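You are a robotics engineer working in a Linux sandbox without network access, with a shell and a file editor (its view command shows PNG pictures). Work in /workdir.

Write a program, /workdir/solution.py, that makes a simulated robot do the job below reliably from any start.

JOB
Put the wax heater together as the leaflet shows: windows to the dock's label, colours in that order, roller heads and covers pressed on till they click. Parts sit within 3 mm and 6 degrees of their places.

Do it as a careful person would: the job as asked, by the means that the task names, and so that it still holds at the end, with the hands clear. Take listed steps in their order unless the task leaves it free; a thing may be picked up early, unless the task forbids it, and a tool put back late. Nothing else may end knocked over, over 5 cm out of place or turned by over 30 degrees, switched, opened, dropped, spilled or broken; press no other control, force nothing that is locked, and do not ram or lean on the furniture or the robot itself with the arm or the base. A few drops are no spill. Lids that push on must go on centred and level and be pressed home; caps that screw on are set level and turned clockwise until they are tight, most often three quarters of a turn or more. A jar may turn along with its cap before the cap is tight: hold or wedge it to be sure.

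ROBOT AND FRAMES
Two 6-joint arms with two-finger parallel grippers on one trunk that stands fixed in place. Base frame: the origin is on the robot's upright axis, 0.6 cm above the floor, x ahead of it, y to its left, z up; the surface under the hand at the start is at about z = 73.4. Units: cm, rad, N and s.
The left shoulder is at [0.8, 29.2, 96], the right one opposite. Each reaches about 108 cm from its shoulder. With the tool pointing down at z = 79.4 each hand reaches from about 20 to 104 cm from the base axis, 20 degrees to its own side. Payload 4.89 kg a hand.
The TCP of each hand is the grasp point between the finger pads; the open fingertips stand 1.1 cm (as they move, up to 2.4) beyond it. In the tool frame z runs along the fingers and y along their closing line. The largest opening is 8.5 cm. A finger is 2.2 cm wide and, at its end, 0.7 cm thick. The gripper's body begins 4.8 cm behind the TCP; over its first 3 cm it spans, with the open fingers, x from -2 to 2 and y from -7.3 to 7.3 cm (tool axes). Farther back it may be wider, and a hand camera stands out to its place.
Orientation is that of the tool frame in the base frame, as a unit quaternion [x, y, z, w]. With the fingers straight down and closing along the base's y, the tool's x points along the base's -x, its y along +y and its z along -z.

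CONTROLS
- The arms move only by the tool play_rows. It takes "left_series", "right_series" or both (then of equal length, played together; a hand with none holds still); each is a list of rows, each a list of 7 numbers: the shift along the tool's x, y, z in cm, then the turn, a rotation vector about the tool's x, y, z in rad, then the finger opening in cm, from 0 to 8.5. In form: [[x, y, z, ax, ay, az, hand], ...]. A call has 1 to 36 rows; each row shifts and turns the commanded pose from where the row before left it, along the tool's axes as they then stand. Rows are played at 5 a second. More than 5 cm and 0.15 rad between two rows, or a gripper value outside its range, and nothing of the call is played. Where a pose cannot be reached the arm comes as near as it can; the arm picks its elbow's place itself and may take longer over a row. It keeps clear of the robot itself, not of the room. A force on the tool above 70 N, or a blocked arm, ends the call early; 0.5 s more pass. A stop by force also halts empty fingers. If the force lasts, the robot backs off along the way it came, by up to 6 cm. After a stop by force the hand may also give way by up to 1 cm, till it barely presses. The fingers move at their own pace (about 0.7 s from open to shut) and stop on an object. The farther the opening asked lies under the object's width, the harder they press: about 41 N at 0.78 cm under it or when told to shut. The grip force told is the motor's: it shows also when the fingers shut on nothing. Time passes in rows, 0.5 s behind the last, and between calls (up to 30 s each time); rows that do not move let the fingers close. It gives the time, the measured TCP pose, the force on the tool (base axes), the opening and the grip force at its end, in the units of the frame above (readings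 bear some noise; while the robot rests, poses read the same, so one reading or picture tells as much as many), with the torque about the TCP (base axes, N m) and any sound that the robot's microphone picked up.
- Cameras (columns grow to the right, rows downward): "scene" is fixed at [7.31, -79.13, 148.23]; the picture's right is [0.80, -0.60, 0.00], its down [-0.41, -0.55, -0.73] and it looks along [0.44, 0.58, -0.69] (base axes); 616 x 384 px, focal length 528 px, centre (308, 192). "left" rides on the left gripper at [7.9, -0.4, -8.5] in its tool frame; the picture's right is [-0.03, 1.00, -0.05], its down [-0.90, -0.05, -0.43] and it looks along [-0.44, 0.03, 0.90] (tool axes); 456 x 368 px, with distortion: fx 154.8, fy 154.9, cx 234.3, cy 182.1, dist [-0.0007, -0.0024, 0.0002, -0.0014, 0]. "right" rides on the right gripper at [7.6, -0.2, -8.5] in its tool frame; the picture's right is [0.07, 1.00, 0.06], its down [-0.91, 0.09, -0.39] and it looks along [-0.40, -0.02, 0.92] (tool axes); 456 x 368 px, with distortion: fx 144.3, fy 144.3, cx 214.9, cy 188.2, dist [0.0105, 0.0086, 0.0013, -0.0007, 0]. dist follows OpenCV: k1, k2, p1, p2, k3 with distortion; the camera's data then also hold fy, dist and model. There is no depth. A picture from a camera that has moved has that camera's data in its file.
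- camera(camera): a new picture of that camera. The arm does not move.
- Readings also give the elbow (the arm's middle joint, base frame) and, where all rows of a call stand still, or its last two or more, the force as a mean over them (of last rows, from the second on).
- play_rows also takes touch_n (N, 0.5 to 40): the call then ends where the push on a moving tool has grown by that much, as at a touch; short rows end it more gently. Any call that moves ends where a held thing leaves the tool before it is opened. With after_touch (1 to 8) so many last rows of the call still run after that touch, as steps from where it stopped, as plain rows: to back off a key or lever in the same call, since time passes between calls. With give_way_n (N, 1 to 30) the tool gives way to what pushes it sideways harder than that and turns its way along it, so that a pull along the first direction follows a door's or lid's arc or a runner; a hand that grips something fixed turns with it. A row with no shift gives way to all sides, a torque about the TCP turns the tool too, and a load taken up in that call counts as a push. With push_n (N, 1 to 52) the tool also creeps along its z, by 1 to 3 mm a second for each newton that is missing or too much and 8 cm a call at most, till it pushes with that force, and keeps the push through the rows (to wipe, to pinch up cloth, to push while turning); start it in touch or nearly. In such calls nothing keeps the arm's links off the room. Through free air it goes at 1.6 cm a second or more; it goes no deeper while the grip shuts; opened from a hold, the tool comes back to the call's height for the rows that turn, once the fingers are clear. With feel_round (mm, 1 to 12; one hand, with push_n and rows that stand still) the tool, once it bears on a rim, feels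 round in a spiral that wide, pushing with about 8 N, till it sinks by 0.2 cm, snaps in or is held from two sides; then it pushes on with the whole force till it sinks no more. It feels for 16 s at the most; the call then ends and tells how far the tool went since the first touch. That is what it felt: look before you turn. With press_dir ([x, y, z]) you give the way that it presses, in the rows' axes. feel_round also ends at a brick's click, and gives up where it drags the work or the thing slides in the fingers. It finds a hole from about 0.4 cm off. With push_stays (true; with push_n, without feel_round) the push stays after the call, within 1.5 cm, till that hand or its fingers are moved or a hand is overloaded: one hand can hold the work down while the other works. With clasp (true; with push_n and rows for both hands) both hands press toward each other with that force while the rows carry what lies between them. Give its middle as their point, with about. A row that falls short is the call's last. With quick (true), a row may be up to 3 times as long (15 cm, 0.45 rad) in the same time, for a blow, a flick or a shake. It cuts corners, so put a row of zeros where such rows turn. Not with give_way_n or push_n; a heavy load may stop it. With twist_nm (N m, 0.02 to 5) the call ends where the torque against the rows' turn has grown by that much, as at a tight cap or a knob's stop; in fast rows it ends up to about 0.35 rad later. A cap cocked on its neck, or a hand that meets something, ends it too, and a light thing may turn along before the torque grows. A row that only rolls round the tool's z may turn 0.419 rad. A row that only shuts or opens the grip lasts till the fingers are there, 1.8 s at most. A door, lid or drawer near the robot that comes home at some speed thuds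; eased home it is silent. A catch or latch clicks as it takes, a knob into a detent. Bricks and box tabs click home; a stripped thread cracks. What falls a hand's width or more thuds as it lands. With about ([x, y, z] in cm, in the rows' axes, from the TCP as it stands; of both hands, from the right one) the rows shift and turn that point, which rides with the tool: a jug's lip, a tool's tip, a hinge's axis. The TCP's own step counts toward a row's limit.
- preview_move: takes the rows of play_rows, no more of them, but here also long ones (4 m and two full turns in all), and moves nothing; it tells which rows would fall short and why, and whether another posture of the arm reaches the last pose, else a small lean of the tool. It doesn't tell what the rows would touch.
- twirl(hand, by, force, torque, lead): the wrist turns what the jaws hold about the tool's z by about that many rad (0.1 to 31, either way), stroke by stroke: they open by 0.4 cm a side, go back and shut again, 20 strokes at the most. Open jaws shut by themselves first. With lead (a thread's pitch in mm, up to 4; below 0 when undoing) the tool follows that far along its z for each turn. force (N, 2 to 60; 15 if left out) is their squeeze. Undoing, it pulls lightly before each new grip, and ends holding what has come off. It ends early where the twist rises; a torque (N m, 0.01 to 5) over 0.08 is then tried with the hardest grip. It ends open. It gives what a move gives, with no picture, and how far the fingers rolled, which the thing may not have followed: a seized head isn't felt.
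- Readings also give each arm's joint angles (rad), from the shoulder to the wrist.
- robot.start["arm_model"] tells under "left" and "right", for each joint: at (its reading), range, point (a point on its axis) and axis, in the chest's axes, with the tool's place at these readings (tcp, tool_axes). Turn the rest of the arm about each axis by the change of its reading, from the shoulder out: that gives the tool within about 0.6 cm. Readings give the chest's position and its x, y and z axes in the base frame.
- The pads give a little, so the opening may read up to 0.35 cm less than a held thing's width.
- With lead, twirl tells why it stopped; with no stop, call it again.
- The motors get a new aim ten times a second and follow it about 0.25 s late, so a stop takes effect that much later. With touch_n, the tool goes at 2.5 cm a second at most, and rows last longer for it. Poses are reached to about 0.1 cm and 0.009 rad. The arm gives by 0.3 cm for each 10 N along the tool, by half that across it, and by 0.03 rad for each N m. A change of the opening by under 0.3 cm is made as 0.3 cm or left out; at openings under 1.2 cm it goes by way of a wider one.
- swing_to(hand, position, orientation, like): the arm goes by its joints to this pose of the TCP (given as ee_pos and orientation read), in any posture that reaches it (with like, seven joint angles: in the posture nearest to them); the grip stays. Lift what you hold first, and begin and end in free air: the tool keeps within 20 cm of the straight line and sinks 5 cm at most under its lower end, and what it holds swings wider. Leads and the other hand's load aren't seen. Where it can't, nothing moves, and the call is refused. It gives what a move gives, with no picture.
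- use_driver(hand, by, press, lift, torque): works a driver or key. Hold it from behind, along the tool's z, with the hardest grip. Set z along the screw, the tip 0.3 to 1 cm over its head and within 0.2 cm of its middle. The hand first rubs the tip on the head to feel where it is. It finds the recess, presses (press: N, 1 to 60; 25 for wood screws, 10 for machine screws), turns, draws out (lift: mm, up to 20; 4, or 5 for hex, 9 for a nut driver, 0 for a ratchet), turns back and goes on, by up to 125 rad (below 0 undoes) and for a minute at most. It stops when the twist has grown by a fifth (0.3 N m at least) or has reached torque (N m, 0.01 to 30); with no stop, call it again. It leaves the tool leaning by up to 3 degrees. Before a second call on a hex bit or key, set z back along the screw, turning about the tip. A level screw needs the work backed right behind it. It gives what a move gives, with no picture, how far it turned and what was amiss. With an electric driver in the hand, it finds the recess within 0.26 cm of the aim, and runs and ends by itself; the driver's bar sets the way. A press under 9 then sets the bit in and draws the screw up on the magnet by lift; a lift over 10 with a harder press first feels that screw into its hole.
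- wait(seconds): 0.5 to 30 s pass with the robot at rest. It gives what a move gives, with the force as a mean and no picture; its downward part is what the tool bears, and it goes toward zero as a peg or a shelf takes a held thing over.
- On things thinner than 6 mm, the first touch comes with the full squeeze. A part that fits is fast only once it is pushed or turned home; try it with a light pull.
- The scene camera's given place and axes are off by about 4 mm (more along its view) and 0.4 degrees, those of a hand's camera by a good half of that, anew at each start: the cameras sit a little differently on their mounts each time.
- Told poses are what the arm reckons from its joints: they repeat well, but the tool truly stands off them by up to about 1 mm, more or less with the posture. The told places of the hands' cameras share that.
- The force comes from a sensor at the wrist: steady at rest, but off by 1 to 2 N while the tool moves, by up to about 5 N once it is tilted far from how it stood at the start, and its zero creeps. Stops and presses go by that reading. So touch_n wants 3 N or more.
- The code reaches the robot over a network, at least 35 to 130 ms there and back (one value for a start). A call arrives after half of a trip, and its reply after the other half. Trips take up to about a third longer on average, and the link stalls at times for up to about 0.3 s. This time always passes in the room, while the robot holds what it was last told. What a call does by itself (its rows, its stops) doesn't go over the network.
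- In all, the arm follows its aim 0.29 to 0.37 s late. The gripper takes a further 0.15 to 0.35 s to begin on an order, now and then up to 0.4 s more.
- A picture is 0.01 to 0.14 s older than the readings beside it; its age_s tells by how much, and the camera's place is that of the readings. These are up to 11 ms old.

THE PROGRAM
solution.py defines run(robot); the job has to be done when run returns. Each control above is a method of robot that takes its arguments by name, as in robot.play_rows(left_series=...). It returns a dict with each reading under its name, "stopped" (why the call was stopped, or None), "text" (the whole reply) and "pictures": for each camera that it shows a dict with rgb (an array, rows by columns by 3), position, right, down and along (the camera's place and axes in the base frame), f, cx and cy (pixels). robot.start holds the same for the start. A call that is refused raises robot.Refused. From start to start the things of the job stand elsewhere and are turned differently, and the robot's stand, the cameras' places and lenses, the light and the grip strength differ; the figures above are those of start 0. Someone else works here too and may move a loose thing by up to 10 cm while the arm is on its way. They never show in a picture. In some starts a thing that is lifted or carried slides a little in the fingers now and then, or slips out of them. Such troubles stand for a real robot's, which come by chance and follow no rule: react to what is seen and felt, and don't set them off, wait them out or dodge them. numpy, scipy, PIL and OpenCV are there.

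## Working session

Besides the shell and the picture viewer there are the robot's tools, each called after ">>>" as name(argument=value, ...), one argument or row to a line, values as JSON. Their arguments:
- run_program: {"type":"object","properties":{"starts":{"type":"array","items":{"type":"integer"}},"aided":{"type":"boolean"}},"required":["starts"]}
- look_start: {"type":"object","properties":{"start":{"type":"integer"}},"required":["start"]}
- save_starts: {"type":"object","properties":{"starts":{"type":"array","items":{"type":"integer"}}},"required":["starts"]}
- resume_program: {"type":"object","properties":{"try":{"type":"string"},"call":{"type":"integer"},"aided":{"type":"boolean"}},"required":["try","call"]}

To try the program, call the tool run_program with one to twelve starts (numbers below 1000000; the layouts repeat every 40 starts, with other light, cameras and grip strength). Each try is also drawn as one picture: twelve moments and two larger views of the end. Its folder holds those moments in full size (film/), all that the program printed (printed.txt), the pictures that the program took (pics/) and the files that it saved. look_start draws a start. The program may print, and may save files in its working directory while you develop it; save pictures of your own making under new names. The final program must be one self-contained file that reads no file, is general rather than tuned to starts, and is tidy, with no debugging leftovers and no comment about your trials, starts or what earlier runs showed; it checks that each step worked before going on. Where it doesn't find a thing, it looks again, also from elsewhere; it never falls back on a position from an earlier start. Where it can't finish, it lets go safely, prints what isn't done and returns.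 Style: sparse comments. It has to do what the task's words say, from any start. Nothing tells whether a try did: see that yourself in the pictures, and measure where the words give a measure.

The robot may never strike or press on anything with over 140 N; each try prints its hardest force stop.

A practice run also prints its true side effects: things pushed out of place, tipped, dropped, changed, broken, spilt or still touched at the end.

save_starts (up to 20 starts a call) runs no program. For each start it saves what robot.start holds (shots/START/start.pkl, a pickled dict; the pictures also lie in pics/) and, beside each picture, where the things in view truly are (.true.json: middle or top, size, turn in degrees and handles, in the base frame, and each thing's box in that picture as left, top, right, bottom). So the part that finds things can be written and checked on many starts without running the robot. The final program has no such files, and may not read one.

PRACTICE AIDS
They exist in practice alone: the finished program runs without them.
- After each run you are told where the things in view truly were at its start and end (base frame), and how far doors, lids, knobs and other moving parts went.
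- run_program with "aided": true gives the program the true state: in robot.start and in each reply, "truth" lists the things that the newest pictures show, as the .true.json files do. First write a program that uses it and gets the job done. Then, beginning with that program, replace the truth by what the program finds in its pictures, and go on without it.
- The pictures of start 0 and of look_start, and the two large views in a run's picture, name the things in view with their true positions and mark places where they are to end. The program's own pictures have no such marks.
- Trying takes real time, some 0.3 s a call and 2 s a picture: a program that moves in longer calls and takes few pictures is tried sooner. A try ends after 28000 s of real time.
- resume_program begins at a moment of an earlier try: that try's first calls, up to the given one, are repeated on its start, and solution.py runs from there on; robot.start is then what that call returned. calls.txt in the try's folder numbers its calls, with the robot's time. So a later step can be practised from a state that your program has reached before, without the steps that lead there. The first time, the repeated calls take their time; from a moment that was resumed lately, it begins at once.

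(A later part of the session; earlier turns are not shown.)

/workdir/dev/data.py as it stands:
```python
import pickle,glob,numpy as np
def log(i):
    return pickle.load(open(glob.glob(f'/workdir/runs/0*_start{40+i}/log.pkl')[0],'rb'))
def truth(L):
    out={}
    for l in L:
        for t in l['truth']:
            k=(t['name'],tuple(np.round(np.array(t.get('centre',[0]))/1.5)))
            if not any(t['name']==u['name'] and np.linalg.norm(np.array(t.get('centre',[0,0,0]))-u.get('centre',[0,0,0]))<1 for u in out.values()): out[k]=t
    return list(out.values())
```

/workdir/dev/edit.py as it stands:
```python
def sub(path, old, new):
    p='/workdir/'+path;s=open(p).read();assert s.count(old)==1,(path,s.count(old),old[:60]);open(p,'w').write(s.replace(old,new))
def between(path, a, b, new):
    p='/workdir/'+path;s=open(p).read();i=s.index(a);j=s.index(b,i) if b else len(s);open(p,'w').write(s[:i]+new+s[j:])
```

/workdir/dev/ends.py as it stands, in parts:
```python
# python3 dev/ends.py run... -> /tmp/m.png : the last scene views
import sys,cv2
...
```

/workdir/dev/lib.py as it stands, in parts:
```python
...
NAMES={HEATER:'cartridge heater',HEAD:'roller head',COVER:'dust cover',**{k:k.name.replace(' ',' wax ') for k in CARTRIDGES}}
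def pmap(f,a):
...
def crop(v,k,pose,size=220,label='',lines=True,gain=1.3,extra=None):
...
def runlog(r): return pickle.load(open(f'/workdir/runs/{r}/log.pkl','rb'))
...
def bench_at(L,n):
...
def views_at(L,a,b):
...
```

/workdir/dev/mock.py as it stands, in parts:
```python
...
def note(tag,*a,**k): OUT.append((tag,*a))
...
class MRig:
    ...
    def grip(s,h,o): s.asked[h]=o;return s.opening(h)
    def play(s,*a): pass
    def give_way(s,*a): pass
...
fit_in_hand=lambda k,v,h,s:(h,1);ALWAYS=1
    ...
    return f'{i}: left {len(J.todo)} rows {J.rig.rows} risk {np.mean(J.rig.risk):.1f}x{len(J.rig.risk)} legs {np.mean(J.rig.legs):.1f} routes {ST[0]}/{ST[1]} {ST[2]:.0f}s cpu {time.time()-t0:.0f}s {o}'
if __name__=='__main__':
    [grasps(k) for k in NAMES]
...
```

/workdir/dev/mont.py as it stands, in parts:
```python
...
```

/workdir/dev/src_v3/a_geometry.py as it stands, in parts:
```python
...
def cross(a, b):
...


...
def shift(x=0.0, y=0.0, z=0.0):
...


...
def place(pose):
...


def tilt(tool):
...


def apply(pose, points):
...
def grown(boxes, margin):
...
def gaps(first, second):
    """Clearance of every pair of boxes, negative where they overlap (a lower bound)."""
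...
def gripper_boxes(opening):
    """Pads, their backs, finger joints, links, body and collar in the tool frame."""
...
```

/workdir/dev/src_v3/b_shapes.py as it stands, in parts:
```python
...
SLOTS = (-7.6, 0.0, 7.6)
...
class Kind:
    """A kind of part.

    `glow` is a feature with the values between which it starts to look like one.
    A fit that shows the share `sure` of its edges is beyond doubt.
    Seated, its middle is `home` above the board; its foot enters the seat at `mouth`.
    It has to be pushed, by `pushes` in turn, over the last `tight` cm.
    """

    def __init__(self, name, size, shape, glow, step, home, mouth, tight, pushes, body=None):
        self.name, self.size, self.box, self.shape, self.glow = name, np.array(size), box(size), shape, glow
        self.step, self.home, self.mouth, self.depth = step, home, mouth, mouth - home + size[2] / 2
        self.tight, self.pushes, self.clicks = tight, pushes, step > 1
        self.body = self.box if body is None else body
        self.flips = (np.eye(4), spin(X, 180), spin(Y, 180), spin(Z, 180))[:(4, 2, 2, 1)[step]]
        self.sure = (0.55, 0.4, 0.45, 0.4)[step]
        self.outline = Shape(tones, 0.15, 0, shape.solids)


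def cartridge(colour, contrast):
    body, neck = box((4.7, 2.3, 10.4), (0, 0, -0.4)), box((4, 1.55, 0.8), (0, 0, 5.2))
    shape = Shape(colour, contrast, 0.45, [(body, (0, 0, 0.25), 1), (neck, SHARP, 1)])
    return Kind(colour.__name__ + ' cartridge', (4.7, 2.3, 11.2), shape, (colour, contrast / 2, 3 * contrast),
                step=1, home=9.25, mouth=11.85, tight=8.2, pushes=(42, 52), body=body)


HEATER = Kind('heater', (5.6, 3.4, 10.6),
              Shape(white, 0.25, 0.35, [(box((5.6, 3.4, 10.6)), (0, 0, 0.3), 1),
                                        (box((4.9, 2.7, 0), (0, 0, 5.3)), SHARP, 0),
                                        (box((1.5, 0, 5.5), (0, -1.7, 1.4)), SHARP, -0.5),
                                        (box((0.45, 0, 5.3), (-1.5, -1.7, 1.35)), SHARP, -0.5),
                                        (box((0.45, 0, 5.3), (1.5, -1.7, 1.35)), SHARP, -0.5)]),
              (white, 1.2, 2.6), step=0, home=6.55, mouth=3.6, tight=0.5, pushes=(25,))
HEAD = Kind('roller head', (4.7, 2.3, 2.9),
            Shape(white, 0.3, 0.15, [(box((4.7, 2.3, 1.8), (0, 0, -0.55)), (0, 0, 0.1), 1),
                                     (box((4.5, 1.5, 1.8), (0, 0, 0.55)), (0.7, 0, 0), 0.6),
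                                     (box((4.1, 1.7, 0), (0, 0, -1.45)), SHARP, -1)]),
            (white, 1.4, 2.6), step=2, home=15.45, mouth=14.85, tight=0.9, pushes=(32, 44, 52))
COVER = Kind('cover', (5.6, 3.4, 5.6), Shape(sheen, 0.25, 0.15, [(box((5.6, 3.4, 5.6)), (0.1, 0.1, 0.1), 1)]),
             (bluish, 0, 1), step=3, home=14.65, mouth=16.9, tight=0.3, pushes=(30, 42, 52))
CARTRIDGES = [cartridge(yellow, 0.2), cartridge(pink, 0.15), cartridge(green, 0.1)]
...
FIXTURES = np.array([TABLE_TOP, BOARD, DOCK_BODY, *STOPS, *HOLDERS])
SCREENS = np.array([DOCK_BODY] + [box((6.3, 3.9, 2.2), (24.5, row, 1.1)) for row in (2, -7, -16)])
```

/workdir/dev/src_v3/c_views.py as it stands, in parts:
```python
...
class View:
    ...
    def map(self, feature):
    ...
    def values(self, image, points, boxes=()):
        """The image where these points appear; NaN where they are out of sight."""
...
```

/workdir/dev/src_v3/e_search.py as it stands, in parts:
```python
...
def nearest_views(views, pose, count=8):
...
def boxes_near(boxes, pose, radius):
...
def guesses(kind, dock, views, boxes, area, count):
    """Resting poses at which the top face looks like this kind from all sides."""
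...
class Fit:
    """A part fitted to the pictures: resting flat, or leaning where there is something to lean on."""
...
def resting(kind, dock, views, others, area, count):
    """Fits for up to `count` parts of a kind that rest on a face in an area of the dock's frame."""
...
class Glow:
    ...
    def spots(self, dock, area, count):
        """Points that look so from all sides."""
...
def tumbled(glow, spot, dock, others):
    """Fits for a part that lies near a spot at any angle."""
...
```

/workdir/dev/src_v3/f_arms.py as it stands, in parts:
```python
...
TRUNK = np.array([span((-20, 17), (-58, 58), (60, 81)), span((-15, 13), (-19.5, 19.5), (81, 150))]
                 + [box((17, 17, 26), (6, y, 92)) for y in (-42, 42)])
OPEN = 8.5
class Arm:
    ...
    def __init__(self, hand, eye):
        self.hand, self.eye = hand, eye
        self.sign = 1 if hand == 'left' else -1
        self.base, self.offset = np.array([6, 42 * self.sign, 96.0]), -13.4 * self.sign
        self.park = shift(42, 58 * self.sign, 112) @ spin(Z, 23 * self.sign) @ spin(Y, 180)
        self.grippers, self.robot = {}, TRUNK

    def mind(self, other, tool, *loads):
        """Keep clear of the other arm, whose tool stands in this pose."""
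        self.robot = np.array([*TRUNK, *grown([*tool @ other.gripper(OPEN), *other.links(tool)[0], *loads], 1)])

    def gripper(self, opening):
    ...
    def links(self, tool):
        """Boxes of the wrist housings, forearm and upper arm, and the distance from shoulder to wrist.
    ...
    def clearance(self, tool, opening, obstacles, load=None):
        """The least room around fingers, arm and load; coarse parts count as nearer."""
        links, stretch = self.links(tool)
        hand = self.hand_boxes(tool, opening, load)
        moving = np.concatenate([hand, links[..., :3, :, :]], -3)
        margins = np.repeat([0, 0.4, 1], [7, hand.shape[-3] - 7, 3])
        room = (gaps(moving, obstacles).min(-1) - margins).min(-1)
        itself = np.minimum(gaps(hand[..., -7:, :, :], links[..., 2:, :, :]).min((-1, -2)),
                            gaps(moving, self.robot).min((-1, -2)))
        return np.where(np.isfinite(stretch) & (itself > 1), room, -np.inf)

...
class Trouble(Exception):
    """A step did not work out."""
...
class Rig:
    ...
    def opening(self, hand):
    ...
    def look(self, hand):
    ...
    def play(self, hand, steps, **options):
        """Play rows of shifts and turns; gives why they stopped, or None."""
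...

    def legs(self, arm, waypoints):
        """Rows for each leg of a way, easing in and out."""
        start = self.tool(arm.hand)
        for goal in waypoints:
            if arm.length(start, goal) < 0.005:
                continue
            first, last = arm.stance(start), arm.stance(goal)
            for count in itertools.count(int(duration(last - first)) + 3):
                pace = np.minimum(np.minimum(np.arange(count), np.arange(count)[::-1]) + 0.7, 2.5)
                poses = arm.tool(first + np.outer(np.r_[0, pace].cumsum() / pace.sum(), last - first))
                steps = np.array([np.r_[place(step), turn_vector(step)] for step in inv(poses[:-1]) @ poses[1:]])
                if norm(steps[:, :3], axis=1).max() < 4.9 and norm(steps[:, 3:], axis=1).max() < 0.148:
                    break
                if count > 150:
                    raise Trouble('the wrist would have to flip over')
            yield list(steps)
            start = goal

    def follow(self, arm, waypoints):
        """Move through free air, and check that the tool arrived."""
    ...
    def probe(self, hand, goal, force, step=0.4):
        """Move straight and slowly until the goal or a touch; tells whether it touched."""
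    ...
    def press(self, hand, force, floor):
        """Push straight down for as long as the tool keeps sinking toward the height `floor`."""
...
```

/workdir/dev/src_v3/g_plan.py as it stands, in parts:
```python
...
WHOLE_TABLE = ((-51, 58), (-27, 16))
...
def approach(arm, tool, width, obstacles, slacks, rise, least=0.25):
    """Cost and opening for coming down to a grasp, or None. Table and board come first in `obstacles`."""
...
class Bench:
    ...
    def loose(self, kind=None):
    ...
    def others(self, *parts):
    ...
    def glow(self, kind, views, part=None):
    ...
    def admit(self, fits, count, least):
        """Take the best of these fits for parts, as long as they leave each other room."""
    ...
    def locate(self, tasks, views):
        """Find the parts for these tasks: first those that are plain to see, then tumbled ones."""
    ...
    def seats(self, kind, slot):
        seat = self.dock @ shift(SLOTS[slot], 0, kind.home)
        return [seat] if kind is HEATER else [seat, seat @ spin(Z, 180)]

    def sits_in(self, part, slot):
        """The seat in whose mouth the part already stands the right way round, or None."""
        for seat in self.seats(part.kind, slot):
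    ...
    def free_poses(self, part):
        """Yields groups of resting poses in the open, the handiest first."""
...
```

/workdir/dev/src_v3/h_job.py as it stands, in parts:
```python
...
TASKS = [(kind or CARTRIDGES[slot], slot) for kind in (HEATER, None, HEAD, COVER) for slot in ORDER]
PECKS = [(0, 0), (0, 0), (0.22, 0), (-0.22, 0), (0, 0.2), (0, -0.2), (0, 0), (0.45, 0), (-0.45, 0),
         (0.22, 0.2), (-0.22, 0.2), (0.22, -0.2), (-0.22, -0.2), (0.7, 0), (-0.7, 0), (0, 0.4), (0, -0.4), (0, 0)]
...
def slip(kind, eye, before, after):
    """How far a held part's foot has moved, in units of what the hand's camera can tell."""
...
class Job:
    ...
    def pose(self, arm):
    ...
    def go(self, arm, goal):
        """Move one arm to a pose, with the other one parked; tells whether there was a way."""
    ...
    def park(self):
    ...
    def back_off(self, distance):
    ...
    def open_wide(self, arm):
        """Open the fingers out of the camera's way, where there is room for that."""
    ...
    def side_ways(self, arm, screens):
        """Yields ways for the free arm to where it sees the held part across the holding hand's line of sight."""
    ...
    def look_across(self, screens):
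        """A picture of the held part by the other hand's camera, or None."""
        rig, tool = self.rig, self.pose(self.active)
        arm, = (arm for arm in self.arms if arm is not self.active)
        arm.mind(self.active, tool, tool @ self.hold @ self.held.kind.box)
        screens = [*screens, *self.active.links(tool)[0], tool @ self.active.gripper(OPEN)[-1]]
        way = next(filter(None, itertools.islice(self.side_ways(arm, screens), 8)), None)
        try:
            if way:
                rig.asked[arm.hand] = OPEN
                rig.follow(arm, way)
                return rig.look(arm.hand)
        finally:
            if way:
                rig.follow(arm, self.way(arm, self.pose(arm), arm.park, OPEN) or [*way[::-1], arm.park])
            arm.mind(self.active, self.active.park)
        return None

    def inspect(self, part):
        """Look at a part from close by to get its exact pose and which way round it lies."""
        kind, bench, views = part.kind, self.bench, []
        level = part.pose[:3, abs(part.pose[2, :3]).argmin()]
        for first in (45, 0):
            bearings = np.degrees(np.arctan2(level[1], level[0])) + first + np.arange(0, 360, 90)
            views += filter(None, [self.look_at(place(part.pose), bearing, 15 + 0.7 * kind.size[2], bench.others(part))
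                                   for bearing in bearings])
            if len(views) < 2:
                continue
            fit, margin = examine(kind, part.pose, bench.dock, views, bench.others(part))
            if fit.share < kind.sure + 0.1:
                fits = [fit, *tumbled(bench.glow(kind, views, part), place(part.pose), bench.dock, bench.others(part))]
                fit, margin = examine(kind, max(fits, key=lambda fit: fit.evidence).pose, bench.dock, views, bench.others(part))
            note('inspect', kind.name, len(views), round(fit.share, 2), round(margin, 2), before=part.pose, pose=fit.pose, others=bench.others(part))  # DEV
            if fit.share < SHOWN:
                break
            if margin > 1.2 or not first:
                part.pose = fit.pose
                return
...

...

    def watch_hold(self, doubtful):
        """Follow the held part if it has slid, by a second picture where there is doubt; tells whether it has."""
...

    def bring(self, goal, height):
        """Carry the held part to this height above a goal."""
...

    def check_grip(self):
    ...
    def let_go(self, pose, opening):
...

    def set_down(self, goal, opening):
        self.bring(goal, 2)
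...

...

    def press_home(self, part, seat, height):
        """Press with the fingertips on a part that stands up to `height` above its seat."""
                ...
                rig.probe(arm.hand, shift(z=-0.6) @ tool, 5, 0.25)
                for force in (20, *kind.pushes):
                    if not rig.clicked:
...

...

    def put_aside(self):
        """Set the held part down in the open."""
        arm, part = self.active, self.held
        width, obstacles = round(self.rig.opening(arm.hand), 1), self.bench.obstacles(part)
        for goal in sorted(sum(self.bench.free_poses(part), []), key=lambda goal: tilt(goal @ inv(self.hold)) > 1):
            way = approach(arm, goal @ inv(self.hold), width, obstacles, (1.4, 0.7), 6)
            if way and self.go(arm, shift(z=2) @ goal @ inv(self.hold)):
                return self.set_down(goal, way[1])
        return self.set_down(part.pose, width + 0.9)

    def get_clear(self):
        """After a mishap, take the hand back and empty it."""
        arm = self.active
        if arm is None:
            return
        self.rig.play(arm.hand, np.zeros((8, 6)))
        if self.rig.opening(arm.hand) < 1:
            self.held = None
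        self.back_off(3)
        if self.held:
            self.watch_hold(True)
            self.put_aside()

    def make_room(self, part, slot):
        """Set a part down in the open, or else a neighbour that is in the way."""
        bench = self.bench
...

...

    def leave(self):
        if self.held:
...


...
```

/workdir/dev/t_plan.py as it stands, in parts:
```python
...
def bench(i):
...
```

```bash
cd /workdir && python3 - <<'E'
import sys;sys.path.insert(0,'dev')
from edit import *
# arms
sub('src/f_arms.py',"self.grippers, self.robot = {}, TRUNK","self.grippers, self.neighbour = {}, None")
sub('src/f_arms.py',"self.robot = np.array([*TRUNK, *grown([*tool @ other.gripper(OPEN), *other.links(tool)[0], *loads], 1)])",
 "self.neighbour = grown([*tool @ other.gripper(OPEN), *other.links(tool)[0], *loads], 2)")
sub('src/f_arms.py','''        itself = np.minimum(gaps(hand[..., -7:, :, :], links[..., 2:, :, :]).min((-1, -2)),
                            gaps(moving, self.robot).min((-1, -2)))
''','''        pairs = ((hand[..., -7:, :, :], links[..., 2:, :, :]), (moving, [*TRUNK, *self.neighbour]),
                 (links[..., 3:, :, :], self.neighbour))
        itself = np.min([gaps(*pair).min((-1, -2)) for pair in pairs], 0)
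''')
sub('src/f_arms.py','''    def legs(self, arm, waypoints):''','''    def weigh(self, hand):
        self.play(hand, np.zeros((4, 6)))
        return -self.state.get(hand + '_mean force', self.force(hand))[2]

    def legs(self, arm, waypoints):''')
# kinds
sub('src/b_shapes.py','''    It has to be pushed, by `pushes` in turn, over the last `tight` cm.
''','''    The `nudges` (N) get it past the mouth, the `pushes` over the last `tight` cm.
''')
sub('src/b_shapes.py',"step, home, mouth, tight, pushes, body=None):","step, home, mouth, tight, nudges, pushes, body=None):")
sub('src/b_shapes.py',"self.tight, self.pushes, self.clicks = tight, pushes, step > 1","self.tight, self.nudges, self.pushes, self.clicks = tight, nudges, pushes, step > 1")
sub('src/b_shapes.py',"tight=8.2, pushes=(42, 52)","tight=8.2, nudges=(15,), pushes=(42, 52)")
sub('src/b_shapes.py',"tight=0.5, pushes=(25,)","tight=0.5, nudges=(11,), pushes=(25,)")
sub('src/b_shapes.py',"tight=0.9, pushes=(32, 44, 52)","tight=0.9, nudges=(20, 32), pushes=(44, 52)")
sub('src/b_shapes.py',"tight=0.3, pushes=(30, 42, 52)","tight=0.3, nudges=(11,), pushes=(30, 42, 52)")
# plan
sub('src/g_plan.py','''        seat = self.dock @ shift(SLOTS[slot], 0, kind.home)
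''','''        seat = self.dock @ shift(SLOTS[slot], 0, kind.home)
        for part in self.parts:
            if kind is HEAD and part.kind in CARTRIDGES and part.slot == slot:
                seat[:2, 3] = part.pose[:2, 3]
''')
# job
between('src/h_job.py','''        way = next(filter(None, itertools.islice(self.side_ways''','    def inspect(','''        way, passed = next(filter(None, itertools.islice(self.side_ways(arm, screens), 8)), None), [arm.park]
        arm.mind(self.active, self.active.park)
        if way is None:
            return None
        rig.asked[arm.hand] = OPEN
        try:
            for waypoint in way:
                rig.follow(arm, [waypoint])
                passed.append(waypoint)
            return rig.look(arm.hand)
        except Trouble:
            return None
        finally:
            rig.follow(arm, passed[::-1])

''')
between('src/h_job.py','    def watch_hold(','    def bring(','''    def watch_hold(self, tolerance):
        """Follow the held part if it has slid in the fingers, by a second picture where there is doubt."""
        arm, kind, tool = self.active, self.held.kind, self.pose(self.active)
        screens = [*tool @ gripper_boxes(self.rig.opening(arm.hand) + 0.3), *self.bench.dock @ SCREENS,
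                   *boxes_near(self.bench.others(self.held), tool, 15)]
        views = [self.rig.look(arm.hand)]
        seen, share = fit_in_hand(kind, views, self.hold, screens)
        note('carried', kind.name, self.rig.opening(arm.hand), round(share, 2), round(slip(kind, arm.eye, self.hold, seen), 1), pose=tool @ self.hold)  # DEV
        if kind is HEAD or slip(kind, arm.eye, self.hold, seen) >= tolerance:
            views += filter(None, [self.look_across(screens)])
            seen, share = fit_in_hand(kind, views, self.hold, screens)
            note('across', kind.name, len(views), round(norm(views[-1].eye - place(tool @ seen))), round(share, 2), round(slip(kind, arm.eye, self.hold, seen), 1), pose=tool @ seen, hold=self.hold, screens=screens)  # DEV
        if share > 0.45 and slip(kind, arm.eye, self.hold, seen) > (tolerance if len(views) > 1 else 2.5):
            self.hold = seen
            note('SLID', kind.name, pose=tool @ self.hold)  # DEV

''')
between('src/h_job.py','    def set_down(','    def press_home(','''    def set_down(self, goal, opening, height=2.0):
        self.bring(goal, height)
        self.rig.probe(self.active.hand, shift(z=-1) @ goal @ inv(self.hold), 4, 0.15)
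        self.held.moves += 1
        self.let_go(goal, opening)

    def above(self, target):
        return (self.pose(self.active) - target)[2, 3]

    def tell(self, what, target):  # DEV
        rig, hand = self.rig, self.active.hand  # DEV
        note('  ' + what, self.bench.dock[:3, :3].T @ (place(rig.tool(hand)) - place(target)), rig.state[hand + '_ft_force'], rig.clicked, (rig.state['stopped'] or '')[:17])  # DEV
    # DEV
    def enters(self, target):
        """Lower the held part toward the tool's target, pushing harder only while it sinks; tells whether it went in."""
        kind, rig, hand = self.held.kind, self.rig, self.active.hand
        rig.probe(hand, shift(z=self.above(target)) @ target, 5, 0.2)
        self.tell('over', target)  # DEV
        rig.probe(hand, shift(z=kind.depth - 0.6) @ target, 4, 0.15)
        self.tell('mouth', target)  # DEV
        for force in kind.nudges:
            touch = min(self.above(target), kind.depth)
            if not rig.clicked and (kind is HEAD or touch > kind.depth - 0.35):
                rig.press(hand, force, target[2, 3])
                self.tell('light', target)  # DEV
                if self.above(target) > touch - 0.1 and not rig.clicked:
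                    return False
        if kind is not HEAD and self.above(target) > 0.3:
            rig.probe(hand, target, 35 if kind in CARTRIDGES else 12, 0.3)
            self.tell('lower', target)  # DEV
            return self.above(target) < min(kind.depth - 1.1, kind.tight + 0.9)
        return True

    def push_on(self, target):
        """Push the held part on toward the tool's target; tells whether it is home."""
        kind, rig = self.held.kind, self.rig
        for force in kind.pushes:
            if self.above(target) < (0.15 if rig.clicked else -0.5):
                break
            rig.press(self.active.hand, force, target[2, 3])
            self.tell('press', target)  # DEV
            if not kind.clicks and self.above(target) < 0.15:
                break
        return rig.clicked if kind.clicks else abs(self.above(target)) < (0.9 if kind is HEATER else 0.25)

    def find_mouth(self, goal):
        """Peck with the held part until it goes into its seat, or has caught so that the seat lifts along."""
        kind, rig, hand = self.held.kind, self.rig, self.active.hand
        rig.clicked, weight = False, rig.weigh(hand)
        for count, (across, along) in enumerate(PECKS * (0.6 if kind is HEAD else 1)):
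            if count in (0, 1, 6, 13):
                self.watch_hold(0 if count else 1)
            target = goal @ inv(self.hold)
            entered = self.enters(shift(*across * cross(Z, target[:3, 1]) + along * target[:3, 1]) @ target)
            self.check_grip()
            if entered:
                return
            note('PECK', kind.name, round(self.above(target), 2))  # DEV
            self.back_off(1.2 + max(kind.depth - self.above(target), 0))
            if rig.weigh(hand) > weight + 0.7:
                note('CAUGHT', kind.name)  # DEV
                return
        raise Trouble(f'the {kind.name} does not go into its seat')

    def seat(self, goal, opening):
        part = self.held
        self.bring(goal, part.kind.depth + 2)
        self.find_mouth(goal)
        target = goal @ inv(self.hold)
        home = self.push_on(target)
        self.check_grip()
        drift = np.clip(0.75 * place(self.pose(self.active) - target)[:2], -0.12, 0.12)
        self.let_go(shift(*drift) @ goal, opening)
        if not home:
            self.press_home(part, goal, part.kind.tight)

''')
sub('src/h_job.py',"for force in (20, *kind.pushes):","for force in (*kind.nudges, *kind.pushes):")
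between('src/h_job.py','PECKS = [','GLANCES','''PECKS = np.array([(0, 0), (0, 0), (0.22, 0), (-0.22, 0), (0, 0.2), (0, -0.2), (0, 0), (0.22, 0.2), (-0.22, 0.2), (0.22, -0.2),
                  (-0.22, -0.2), (0.45, 0), (-0.45, 0), (0, 0), (0, 0.4), (0, -0.4), (0.7, 0), (-0.7, 0)])
''')
between('src/h_job.py','    def put_aside(','    def make_room(','''    def put_aside(self):
        """Set the held part down in the open, from high enough for it to hang askew."""
        arm, part = self.active, self.held
        width, obstacles = round(self.rig.opening(arm.hand), 1), self.bench.obstacles(part)
        height = 2 + 0.6 * part.kind.size.max()
        for goal in sorted(sum(self.bench.free_poses(part), []), key=lambda goal: tilt(goal @ inv(self.hold)) > 1):
            way = approach(arm, goal @ inv(self.hold), width, obstacles, (1.4, 0.7), height)
            if way and self.go(arm, shift(z=height) @ goal @ inv(self.hold)):
                return self.set_down(goal, way[1], height)
        return self.set_down(part.pose, width + 0.9, height)

    def get_clear(self):
        """After a mishap, take the hand back and empty it."""
        arm = self.active
        if arm is None:
            return
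        self.rig.play(arm.hand, np.zeros((8, 6)))
        if self.rig.opening(arm.hand) < 1:
            self.held = None
        self.back_off(3)
        if self.held:
            self.watch_hold(0)
            self.put_aside()

''')
between('src/h_job.py','    def leave(',None,'''    def empty_hand(self):
        """As a last resort, put down what is still held on whatever lies under it."""
        if self.held:
            hand = self.active.hand
            self.rig.probe(hand, shift(z=-30) @ self.rig.tool(hand), 4)
            self.let_go(self.rig.tool(hand) @ self.hold, min(self.rig.opening(hand) + 1.4, OPEN))

    def leave(self):
        if self.active:
            self.open_wide(self.active)
        self.park()


def run(robot):
    job = Job(robot)
    for stage in (job.work, job.get_clear, job.empty_hand, job.leave):
        try:
            stage()
        except Trouble as trouble:
            print('Stopped:', trouble)
    if job.todo:
        print('Not done:', ', '.join(f'{kind.name} {slot + 1}' for kind, slot in job.todo))
''')
E
cat dev/build.py; sed -i 's/    def play(s,\*a): pass/    def play(s,*a): pass\n    def weigh(s,h): return 0/' dev/mock.py; time python3 dev/mock.py 17 19 5 30 | cut -c1-260
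```

```text
# python3 dev/build.py [aid|final] [exp=FILE] [from=RUN:CALL]
import glob,sys,pickle,base64
s=''.join(open(f).read() for f in sorted(glob.glob('/workdir/src/*.py')))
o=dict(a.split('=') for a in sys.argv if '=' in a)
if 'final' in sys.argv: s=''.join(l for l in s.splitlines(True) if not l.rstrip().endswith('# DEV'))
else:
    s+=open('/workdir/dev/wrap.py').read()+f"DROP = {o.get('drop',0)}\nALWAYS = {o.get('always',0)}\nSAVED = None\n"+(f"MISHAPS = {o['mishaps']}\n" if 'mishaps' in o else '')
    if 'from' in o:
        r,c=o['from'].split(':');L=pickle.load(open(f'/workdir/runs/{r}/log.pkl','rb'))
        st=[l for l in L if l['tag'] in('dock','state') and l['n']<=int(c)][-1];print('state from call',st['n'])
        s+=f"import base64\nSAVED = pickle.loads(base64.b64decode({base64.b64encode(pickle.dumps(st))!r}))\n"
    if 'exp' in o: s+=open(o['exp']).read()
open('/workdir/solution.py','w').write(s);compile(s,'solution.py','exec');print(len(s.splitlines()),'lines')
17: left 0 rows 2017 risk 2.5x485 legs 4.1 routes 117/0 6s cpu 19s MOVE roller head early MOVE roller head 0.25 X 14 14 14
19: left 0 rows 1810 risk 2.8x310 legs 3.4 routes 121/0 5s cpu 18s MOVE roller head 0.25 MOVE roller head 0.25 X 18 14 14
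5: left 0 rows 1828 risk 1.9x337 legs 3.7 routes 113/0 4s cpu 14s MOVE roller head early X 14 14 14
30: left 0 rows 2316 risk 2.3x480 legs 3.6 routes 147/0 6s cpu 24s MOVE heater 0.25 MOVE pink cartridge 0.25 MOVE roller head 0.25 MOVE roller head 0.25 MOVE cover 0.25 X 14 14 14
real	0m46.190s
user	1m15.686s
sys	0m2.256s
```

```bash
cd /workdir && grep -c PECK runs/*/notes.txt | grep -v ':0' | tr '\n' ' '; for f in $(grep -l "PECK cover" runs/*/notes.txt); do echo $f; grep -B5 -A6 -m1 "PECK cover" $f | cut -c1-120; done
```

```text
runs/016_start2/notes.txt:1 runs/017_start1/notes.txt:1 runs/017_start12/notes.txt:3 runs/017_start30/notes.txt:2 runs/017_start4/notes.txt:6 runs/017_start7/notes.txt:13 runs/017_start9/notes.txt:1 runs/018_start13/notes.txt:1 runs/018_start19/notes.txt:1 runs/018_start5/notes.txt:3 runs/016_start2/notes.txt
507 gripped cover 5.6 0.75 0.4 | true-est [-0.    0.   -0.01] yaw -0.2 tilt 90/90
509 carried cover 5.6 0.68 0.7 | true-est [ 0.18 -0.    0.06] yaw -0.4 tilt 3/0
510   over [ 0.02 -0.02  6.99] [-1.5, -1.0, -2.0] False 
511   mouth [0.05 0.07 4.44] [-1.2, -1.2, -1.0] False 
512   lower [0.04 0.04 3.93] [-0.9, -0.7, 0.1] False stopped in row 6 
512 PECK cover inf
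514   over [-0.01 -0.02  4.96] [-0.8, -1.8, -1.0] False 
515   mouth [-0.01 -0.03  4.4 ] [-1.3, -1.2, -1.1] False 
516   lower [ 0.01 -0.04  0.19] [-2.1, -0.9, 4.1] False 
517   light [-0.   -0.09  0.06] [-2.3, 0.2, 20.9] False 
518   press [ 0.   -0.06  0.04] [-4.2, 0.7, 31.2] False 
519   press [ 0.03  0.01 -0.15] [0.5, 0.8, 40.5] True 
runs/017_start30/notes.txt
416 carried cover 5.61 0.61 1.5 | true-est [ 0.16  0.02 -0.3 ] yaw 0.4 tilt 2/0
416 SLID cover | true-est [ 0.14 -0.03  0.2 ] yaw 0.4 tilt 2/1
417   over [-0.   -0.06  6.6 ] [1.4, -2.0, 1.4] False 
418   mouth [0.05 0.04 4.54] [1.7, -1.5, 1.8] False 
419   lower [0.04 0.   3.67] [1.7, -1.7, 2.5] False stopped in row 7 
419 PECK cover inf
421   over [-0.03  0.03  4.66] [1.7, -1.7, 0.9] False 
422   mouth [0.03 0.02 4.48] [1.2, -1.9, 1.7] False 
423   lower [-0.   -0.01  3.69] [1.5, -1.4, 2.3] False stopped in row 6 
423 PECK cover inf
425   over [-0.04  0.01  4.64] [1.7, -1.4, 1.0] False 
426   mouth [ 0.05 -0.03  4.49] [1.5, -1.5, 1.4] False 
runs/018_start5/notes.txt
429 carried cover 5.64 0.74 1.2 | true-est [-0.11  0.01 -0.06] yaw -1.7 tilt 1/0
432 across cover 2 14 0.56 0.3 | true-est [-0.13  0.04 -0.13] yaw -1.7 tilt 1/1
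433   over [-0.04  0.    7.  ] [1.0, -0.3, 1.8] False 
434   mouth [ 0.   -0.01  4.39] [0.6, 0.6, 1.8] False 
435   lower [-0.02 -0.03  3.89] [0.8, -0.7, 2.1] False stopped in row 6 
435 PECK cover 3.89
437 carried cover 5.64 0.69 0.3 | true-est [-0.1  -0.   -0.04] yaw -2.0 tilt 1/0
441 across cover 2 14 0.62 0.3 | true-est [-0.01  0.   -0.02] yaw -2.0 tilt 1/1
442   over [0.03 0.03 6.15] [0.7, 0.9, 1.5] False 
443   mouth [-0.05 -0.01  4.5 ] [0.9, 0.1, 2.3] False 
444   lower [-0.04 -0.02  3.92] [-0.1, 1.2, 3.3] False stopped in row 7 
444 PECK cover 3.92
```

```bash
cd /workdir && python3 - <<'E'
import sys;sys.path.insert(0,'dev')
from edit import *
sub('src/g_plan.py',"if kind is HEAD and part.kind in CARTRIDGES and part.slot == slot:","if part.slot == slot and part.kind in CARTRIDGES:")
E
cat dev/t_search.py | cut -c1-260; grep -c survey runs/01[678]*/notes.txt | tr '\n' ' '
```

```text
import os;os.environ['OPENBLAS_NUM_THREADS']='1'
exec(open('/workdir/dev/lib.py').read())
def one(i):
    V,d=load(i);O=[];t0=time.time();R=[]
    for k in (HEATER,*CARTRIDGES,HEAD,COVER):
        T=[true_pose(t) for t in TR[i] if t['name']==NAMES[k]];n=len(T)
        F=search(k,d,V,O,((-50,50),(-28,16)),n+1)
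        for j,f in enumerate(F):
            s,p,g=f.share,f.pose,f.evidence
            t=min(T,key=lambda t:norm(place(t)-place(p)));e=place(p)-place(t);E=(inv(t)@p)[:3,:3]
            R.append((i,k.name,j<n,s,g,e,np.degrees(np.arccos(abs(E).max(1).min())),min(E[2,2],E[1,1] if k is HEATER else 1),place(inv(d)@p),p))
            if j<n:O.append(p@k.box)
    return R,time.time()-t0
A=pmap(one,[int(a) for a in sys.argv[1:]] or range(40));R=sum([a[0] for a in A],[]);print('time',np.mean([a[1] for a in A]));pickle.dump(R,open('/tmp/R.pkl','wb'))
for k in NAMES:
    G=[r for r in R if r[1]==k.name and norm(r[5])<1];B=[r for r in R if r[1]==k.name and norm(r[5])>=1]
    print(k.name,len(G),'score',np.percentile([r[3] for r in G],[0,5,50]),'glow',np.percentile([r[4] for r in G],[0,5,50]),'false',np.sort([r[3] for r in B])[-4:],np.sort([r[4] for r in B])[-4:],'err',np.std([r[5] for r in G],0),np.median([r[6] for r in G]).ro
    for r in [r for r in R if r[1]==k.name and r[2] and (norm(r[5])>.25 or r[6]>3 or (r[7]<0 and k!=COVER))][:14]: print('   ',r[0],np.array(r[3:5]),r[5],np.array(r[6:8]),r[8])
runs/016_start15/notes.txt:5 runs/016_start18/notes.txt:1 runs/016_start2/notes.txt:3 runs/016_start3/notes.txt:5 runs/016_start6/notes.txt:2 runs/016_start8/notes.txt:1 runs/017_start1/notes.txt:15 runs/017_start12/notes.txt:9 runs/017_start20/notes.txt:3 runs/017_start26/notes.txt:12 runs/017_start30/notes.txt:9 runs/017_start4/notes.txt:16 runs/017_start7/notes.txt:15 runs/017_start9/notes.txt:7 runs/018_start10/notes.txt:2 runs/018_start11/notes.txt:1 runs/018_start13/notes.txt:5 runs/018_start14/notes.txt:1 runs/018_start16/notes.txt:1 runs/018_start17/notes.txt:2 runs/018_start19/notes.txt:2 runs/018_start5/notes.txt:2 
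```

```bash
cd /workdir && cat > dev/t_locate.py <<'E'
# replay surveys: python3 dev/t_locate.py 'glob' | RUN:CALL ...
import os;os.environ['OPENBLAS_NUM_THREADS']='1'
exec(open('/workdir/dev/lib.py').read())
FOUND=[]
def note(tag,*a,**k): FOUND.append(a)
def truth_at(L,n,cnt):
    T={}
    for p in [p for p in L if p['tag']=='pic' and p['n']<=n][-cnt:]:
        for t in p['truth']:
            if t['name'] in NAMES.values() and not any(k[0]==t['name'] and norm(np.subtract(k[1:],t['centre']))<.6 for k in T): T[(t['name'],*t['centre'])]=t
    return T
def cases(g):
    for r in sorted(glob.glob('/workdir/runs/'+g)):
        L=runlog(r[14:]);S=[l for l in L if l['tag']=='survey'];last=None
        for a,b in zip(S[1:],S[2:]+[None]):
            if b and b['a'][1]>a['a'][1]+6 and b['n']-a['n']<45: continue
            T=set(truth_at(L,a['n'],a['a'][1]))
            if last is None or any(min(norm(np.subtract(k[1:],j[1:])) for j in last)>1 for k in T): yield f"{r[14:]}:{a['n']}"
            last=T
def one(c):
    r,n=c.split(':');n=int(n);L=runlog(r);S=[l for l in L if l['tag']=='survey' and l['n']<=n][-1];cnt=S['a'][1]
    first=[p['n'] for p in L if p['tag']=='pic' and p['n']<=n][-cnt]
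    B=bench_at(L,n);V=views_at(L,first,n);T=list(truth_at(L,n,cnt).values());del L;t0=time.time();FOUND.clear()
    B.locate(B.todo,V);I=inv(B.dock);o=[]
    sh={id(p):f[1] for p,f in zip(B.loose(),FOUND)}
    for p in B.parts:
        m=[t for t in T if t['name']==NAMES[p.kind] and norm(place(p.pose)-t['centre'])<.8]
        if m: T.remove(m[0])
        elif p.slot is None: o.append(f"PHANTOM {p.kind.name} {place(I@p.pose).round(1)} {sh[id(p)]}")
    o+=[f"missed {t['name'][-9:]} {apply(I,np.array(t['centre'])).round(1)} {t['tilt']}" for t in T]
    return f"{c} v{cnt} {time.time()-t0:.0f}s "+'; '.join(o)
if __name__=='__main__':
    C=sum([[a] if ':' in a else list(cases(a)) for a in sys.argv[1:]],[])
    R=pmap(one,C);print(len(R),'cases');print('\n'.join(x for x in R if not x.endswith('s ')))
E
time python3 dev/t_locate.py '01[678]_*' 2>&1 | cut -c1-230 > /tmp/loc0.txt; cat /tmp/loc0.txt
```

```text
71 cases
016_start15:201 v12 18s PHANTOM heater [-4.3 17.2  4.5] 0.34; missed ge heater [ 37.9 -16.   15.3] 5; missed ge heater [38.   8.2 15.3] 5; missed ge heater [21.   8.1 15.2] 5; missed ge heater [20.4 14.2  2.4] 99
017_start1:489 v23 18s missed cartridge [ -8.6 -15.2   4.5] 90; missed ust cover [ -8.5 -17.9   1.7] 90
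017_start1:555 v12 18s PHANTOM yellow cartridge [ -8.8 -15.1   3.5] 0.37; PHANTOM cover [24.6 18.3  1.6] 0.34; missed cartridge [ -8.6 -15.2   4.5] 90; missed ust cover [ -8.5 -17.9   1.7] 90
017_start1:642 v23 24s PHANTOM cover [23.8 18.5  1.6] 0.36; missed cartridge [ -8.6 -15.2   4.5] 90; missed ust cover [ -8.5 -17.9   1.7] 90
017_start1:735 v24 18s missed cartridge [ -8.6 -15.2   4.5] 90; missed ust cover [ -8.5 -17.9   1.7] 90
017_start1:803 v23 18s missed cartridge [ -8.6 -15.2   4.5] 90; missed ust cover [ -8.5 -17.9   1.7] 90
017_start12:293 v12 6s PHANTOM cover [ 4.5 -0.6  2.9] 0.39; missed ust cover [ 31.2 -19.7   1.5] 99
017_start12:487 v12 2s PHANTOM cover [ 23.9 -19.4   2.8] 0.4; missed ust cover [ 31.2 -19.7   1.5] 99
017_start20:118 v12 16s PHANTOM heater [-19.9   5.2   5.3] 0.34; PHANTOM cover [ 4.3 -2.5  7.1] 0.52; missed ge heater [-16.1  -2.2   8.8] 0; missed ust cover [-18.8  -2.1   1.8] 90
017_start26:431 v12 7s PHANTOM green cartridge [ 5.3 -1.1 13.9] 0.4; missed cartridge [ 5.3  0.1 14.9] 47
017_start30:499 v12 5s PHANTOM cover [ 0.2  0.9 16.5] 0.6; missed ust cover [24.9  2.8  3.8] 90
017_start30:620 v12 5s PHANTOM cover [ 0.4  0.8 17.6] 0.46; missed ust cover [27.9 16.6  1.5] 90
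017_start4:591 v12 6s PHANTOM roller head [15.5 17.9  1.3] 0.5; missed ller head [-27.1  -6.5   1.1] 117
017_start4:843 v12 4s PHANTOM cover [ 7.9 -0.5 14.8] 0.37; missed ust cover [7.4 8.  3.3] 79
017_start7:244 v12 11s PHANTOM roller head [10.6 17.6  4.3] 0.47; missed ller head [ 7.4 16.5 -0. ] 99
real	4m3.898s
user	7m57.089s
sys	0m3.428s
```

```bash
cd /workdir && cat > dev/t_miss.py <<'E'
# why a part is missed: python3 dev/t_miss.py RUN:CALL:kind:x:y:z ...
src=open('/workdir/dev/t_locate.py').read();exec(src[:src.index('def one')])
def one(c):
    r,n,k,*p=c.split(':');n=int(n);L=runlog(r);S=[l for l in L if l['tag']=='survey' and l['n']<=n][-1];cnt=S['a'][1]
    first=[p['n'] for p in L if p['tag']=='pic' and p['n']<=n][-cnt]
    B=bench_at(L,n);V=views_at(L,first,n);k=[v for a,v in KIND.items() if k in a][0];p=np.array(p,float);I=inv(B.dock);P=apply(B.dock,p)
    B.parts=[q for q in B.parts if q.slot is not None]
    for kk,count in collections.Counter(kk for kk,_ in B.todo).items(): B.admit(resting(kk,B.dock,V,B.others(),WHOLE_TABLE,count),count,kk.sure)
    O=B.others();G=guesses(k,B.dock,V,[*B.dock@FIXTURES[2:],*O],WHOLE_TABLE,25);g=B.glow(k,V)
    o=[c,'guess',[(i,round(float(s),2),round(float(Fit(k,q,B.dock,nearest_views(V,q),O).share),2)) for i,(s,q) in enumerate(G) if norm(place(q)-P)<2.5],
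       'spots',[tuple(apply(I,s).round().astype(int).tolist()) for s in g.spots(B.dock,WHOLE_TABLE,6)]]
    F=sorted(tumbled(g,P,B.dock,O),key=lambda f:-f.evidence)[:2];o+=['tumbled',*[(round(float(f.share),2),round(float(f.evidence)),round(float(norm(place(f.pose)-P)),1)) for f in F]]
    Q=F[0].pose if F else shift(*P)
    return ' '.join(map(str,o)),[crop(v,k,Q,170) for v in nearest_views(V,Q,6)]
R=pmap(one,sys.argv[1:]);print('\n'.join(r[0] for r in R))
cv2.imwrite('/tmp/m.png',np.vstack([np.hstack((r[1]+[0*r[1][0]]*6)[:6]) for r in R]))
E
python3 dev/t_miss.py 017_start12:487:cover:31.2:-19.7:1.5 017_start30:499:cover:24.9:2.8:3.8 017_start30:620:cover:27.9:16.6:1.5 017_start4:843:cover:7.4:8:3.3 017_start4:591:head:-27.1:-6.5:1.1 017_start7:244:head:7.4:16.5:0 016_start15:201:heater:20.4:14.2:2.4 | cut -c1-330
```

```text
017_start12:487:cover:31.2:-19.7:1.5 guess [(0, 0.48, 0.34), (1, 0.47, 0.35), (2, 0.36, 0.18), (3, 0.36, 0.18), (4, 0.29, 0.2), (5, 0.29, 0.2)] spots [(32, -19, 4), (4, -3, 4), (13, -27, 17), (-4, -2, 4), (29, -27, 17), (1, -9, 13)] tumbled (0.38, 10, 0.2) (0.38, 10, 0.2)
017_start30:499:cover:24.9:2.8:3.8 guess [] spots [(25, 4, 5), (4, -2, 4), (-3, -3, 4), (4, -9, 16), (11, -2, 4), (-45, -27, 9)] tumbled (0.49, 24, 0.1) (0.49, 23, 0.1)
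017_start30:620:cover:27.9:16.6:1.5 guess [(0, 0.22, 0.24), (1, 0.22, 0.24), (21, 0.11, 0.08)] spots [(27, 16, 5), (-3, -3, 4), (4, -2, 4), (-47, -27, 8), (11, -2, 4), (1, -9, 13)] tumbled (0.18, -4, 1.0) (0.18, -4, 1.1)
017_start4:843:cover:7.4:8:3.3 guess [(6, 0.32, 0.28), (7, 0.32, 0.28)] spots [(-43, -27, 6), (-48, -26, 8), (5, -7, 11), (-12, -27, 8), (-38, -27, 4), (-51, -21, 9)] tumbled (0.22, -2, 0.3) (0.22, -2, 0.5)
017_start4:591:head:-27.1:-6.5:1.1 guess [(1, 0.5, 0.36), (2, 0.47, 0.39), (16, 0.15, 0.12), (17, 0.15, 0.13)] spots [(20, 16, 7), (15, 16, 5), (26, 16, 6), (-1, 16, 7), (11, 13, 11), (-27, -7, 1)] tumbled (0.75, 81, 0.1) (0.75, 80, 0.1)
017_start7:244:head:7.4:16.5:0 guess [] spots [(49, -11, 11), (10, 16, 8), (49, 16, 11), (54, -9, 6), (52, -15, 5), (50, 9, 7)] tumbled (0.44, 16, 5.1) (0.41, 14, 5.1)
016_start15:201:heater:20.4:14.2:2.4 guess [(4, 0.19, 0.12)] spots [(18, 16, 8), (-1, 16, 8), (-19, -9, 2), (8, 10, 18), (-7, 16, 7), (6, 16, 6)] tumbled (0.17, -7, 5.4) (0.16, -8, 5.4)
```

View /tmp/m.png

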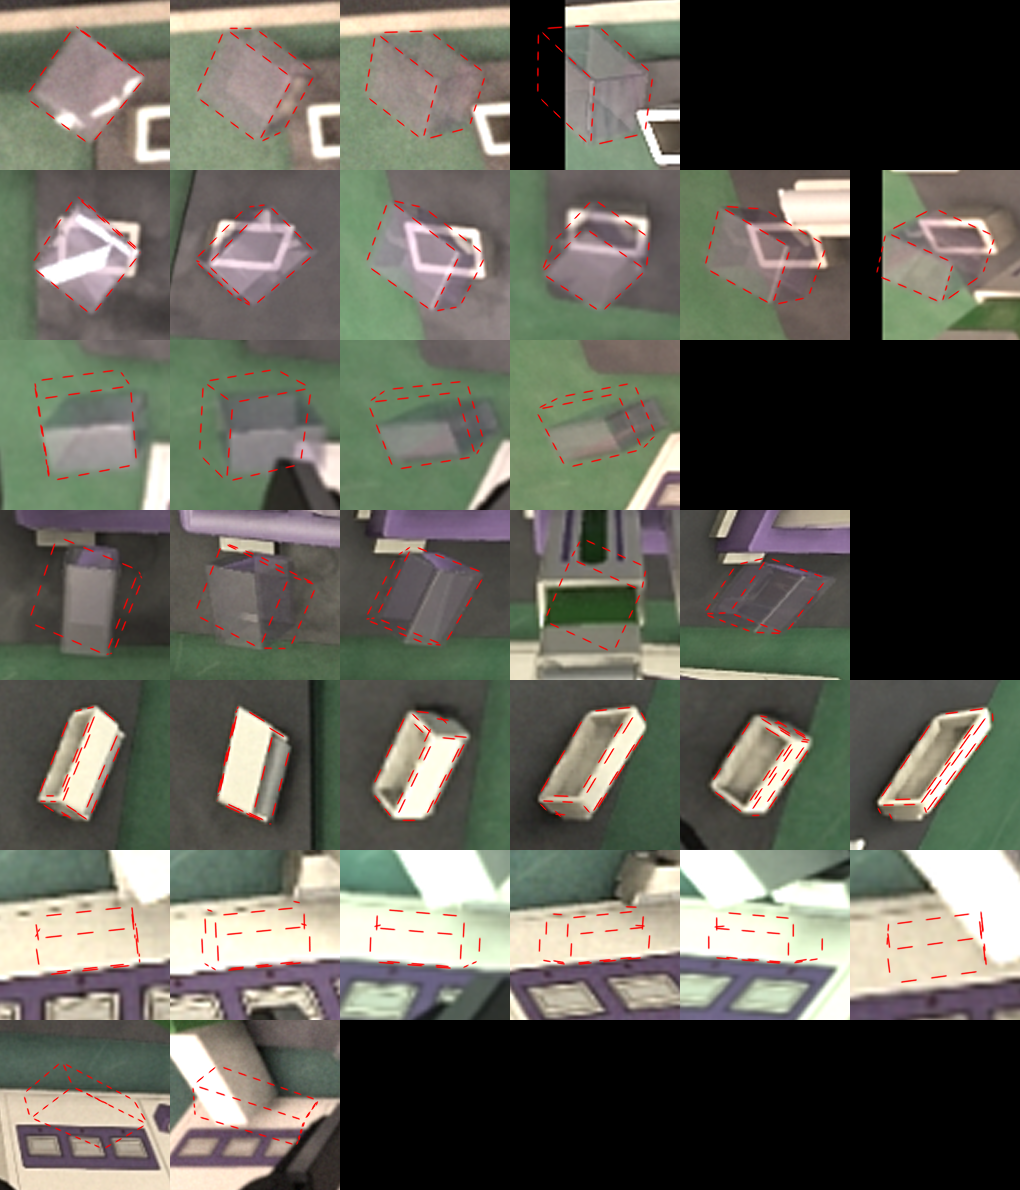

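```bash
cd /workdir && cat src/c_views.py; grep -h "inspect cover" runs/01[678]*/notes.txt | awk '{print $5}' | sort -n | awk '{a[NR]=$1} END{for(i=1;i<=NR;i+=int(NR/25)) printf "%s ",a[i]; print NR}'; grep -E "inspect cover|TROUBLE|found cover" runs/017_start4/notes.txt | tail -14 | cut -c1-130
```

```text
# ---------------------------------------------------------------- pictures

def sample(image, pixels):
    """The image at an array of pixel positions."""
    flat = pixels.reshape(-1, 2).astype(np.float32)
    padded = np.resize(flat, (len(flat) // 512 + 1, 512, 2))
    values = cv2.remap(image, padded, None, cv2.INTER_LINEAR, borderMode=cv2.BORDER_REPLICATE)
    return values.reshape(-1, *image.shape[2:])[:len(flat)].reshape(pixels.shape[:-1] + image.shape[2:])


def grid(xs, ys, z, step):
    x, y = np.meshgrid(np.arange(*xs, step), np.arange(*ys, step))
    return np.dstack([x, y, np.full_like(x, z)]).astype(np.float32)


class Camera:
    """A hand camera: its lens, the error of its mount and how it renders board and mat."""
    FIELD = 2.4

    def __init__(self, picture):
        self.focal = np.array([picture['f'], picture.get('fy', picture['f'])])
        self.centre = np.array([picture['cx'], picture['cy']]) - 0.5
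        self.dist = np.array(picture.get('dist', np.zeros(5)), float)
        self.mount = np.zeros(6)
        self.board = self.mat = None

    def project(self, points):
        depth = np.maximum(points[..., 2], 0.1)
        x, y = np.clip(points[..., 0] / depth, -4, 4), np.clip(points[..., 1] / depth, -4, 4)
        k1, k2, p1, p2, k3 = self.dist
        r = np.minimum(x * x + y * y, self.FIELD)
        radial = 1 + r * (k1 + r * (k2 + r * k3))
        bent = [x * radial + 2 * p1 * x * y + p2 * (r + 2 * x * x),
                y * radial + 2 * p2 * x * y + p1 * (r + 2 * y * y)]
        return np.stack(bent, -1) * self.focal + self.centre

    def clear_of(self, boxes, shape):
        """Mask of the pixels that look past boxes given in the camera's frame."""
        pixels = grid((1.5, shape[1]), (1.5, shape[0]), 0, 4)[..., :2]
        flat = ((pixels - self.centre) / self.focal).reshape(-1, 1, 2)
        rays = cv2.undistortPoints(flat, np.eye(3), self.dist).reshape(pixels.shape)
        far = 30 * np.dstack([rays, np.ones(rays.shape[:2])])
        clear = ~hidden(np.zeros(3), far, boxes) & (dot(rays, rays) < self.FIELD)
        mask = cv2.resize(clear.astype(np.float32), shape[::-1])
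        return np.pad(mask[3:-3, 3:-3] > 0.5, 3).astype(np.uint8)


class View:
    def __init__(self, camera, picture, tool, opening):
        self.camera, self.tool, self.raw = camera, tool, np.asarray(picture['rgb'], np.uint8)
        axes = np.column_stack([picture[key] for key in ('right', 'down', 'along')])
        self.told = pose_of(axes, picture['position'])
        gripper = inv(self.pose) @ tool @ grown(gripper_boxes(opening), 0.2)
        self.clear = camera.clear_of(gripper, self.raw.shape[:2])
        self.maps = {}

    @property
    def pose(self):
        return self.told @ nudged(np.eye(4), self.camera.mount)

    @property
    def eye(self):
        return apply(self.told, self.camera.mount[:3])

    @property
    def rgb(self):
        return cv2.GaussianBlur(self.raw.astype(np.float32), (0, 0), 0.6) + 1

    def project(self, points):
        return self.camera.project(apply(inv(self.pose), points))

    def sees(self, points, boxes=()):
        return (sample(self.clear, self.project(points)) > 0) & ~hidden(self.eye, points, boxes)

    def map(self, feature):
        if feature not in self.maps:
            self.maps[feature] = feature(self).astype(np.float32)
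        return self.maps[feature]

    def values(self, image, points, boxes=()):
        """The image where these points appear; NaN where they are out of sight."""
        pixels = self.project(points)
        values = sample(image, pixels)
        values[(sample(self.clear, pixels) == 0) | hidden(self.eye, points, boxes)] = np.nan
        return values
0.1 0.21 0.27 0.33 0.43 0.45 0.46 0.47 0.48 0.49 0.5 0.5 0.52 0.52 0.53 0.53 0.53 0.54 0.54 0.55 0.56 0.57 0.58 0.6 0.61 0.63 103
968 inspect cover 4 0.27 0.39 | true-est [-3.72  6.93  2.04] yaw -7.7 tilt 0/35
968 TROUBLE the cover is not where it was seen
995 found cover 0.53 0.3 | true-est [-0.15  7.42  0.17] yaw -0.2 tilt 0/4
1003 inspect cover 4 0.46 0.0 | true-est [-3.36  5.33  4.63] yaw 19.4 tilt 0/64
1011 inspect cover 8 0.37 0.0 | true-est [ 8.41 -0.13  0.5 ] yaw 84.5 tilt 79/180
1011 TROUBLE there is no room to take the cover
1038 found cover 0.32 0.3 | true-est [-0.4   6.34 -5.53] yaw -1.9 tilt 0/19
1046 inspect cover 4 0.34 0.0 | true-est [ 5.44 -4.66  0.5 ] yaw 85.0 tilt 79/0
1054 inspect cover 8 0.1 0.0 | true-est [ 8.19 -1.14  0.5 ] yaw -72.3 tilt 79/0
1054 TROUBLE the cover is not where it was seen
1081 found cover 0.37 0.3 | true-est [-0.07  6.72  0.01] yaw -1.8 tilt 0/7
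1089 inspect cover 4 0.38 0.0 | true-est [ 8.41 -0.19  0.5 ] yaw 84.8 tilt 79/180
1097 inspect cover 8 0.15 0.0 | true-est [ 8.25 -0.93  0.5 ] yaw -78.6 tilt 79/180
1097 TROUBLE the cover is not where it was seen
```

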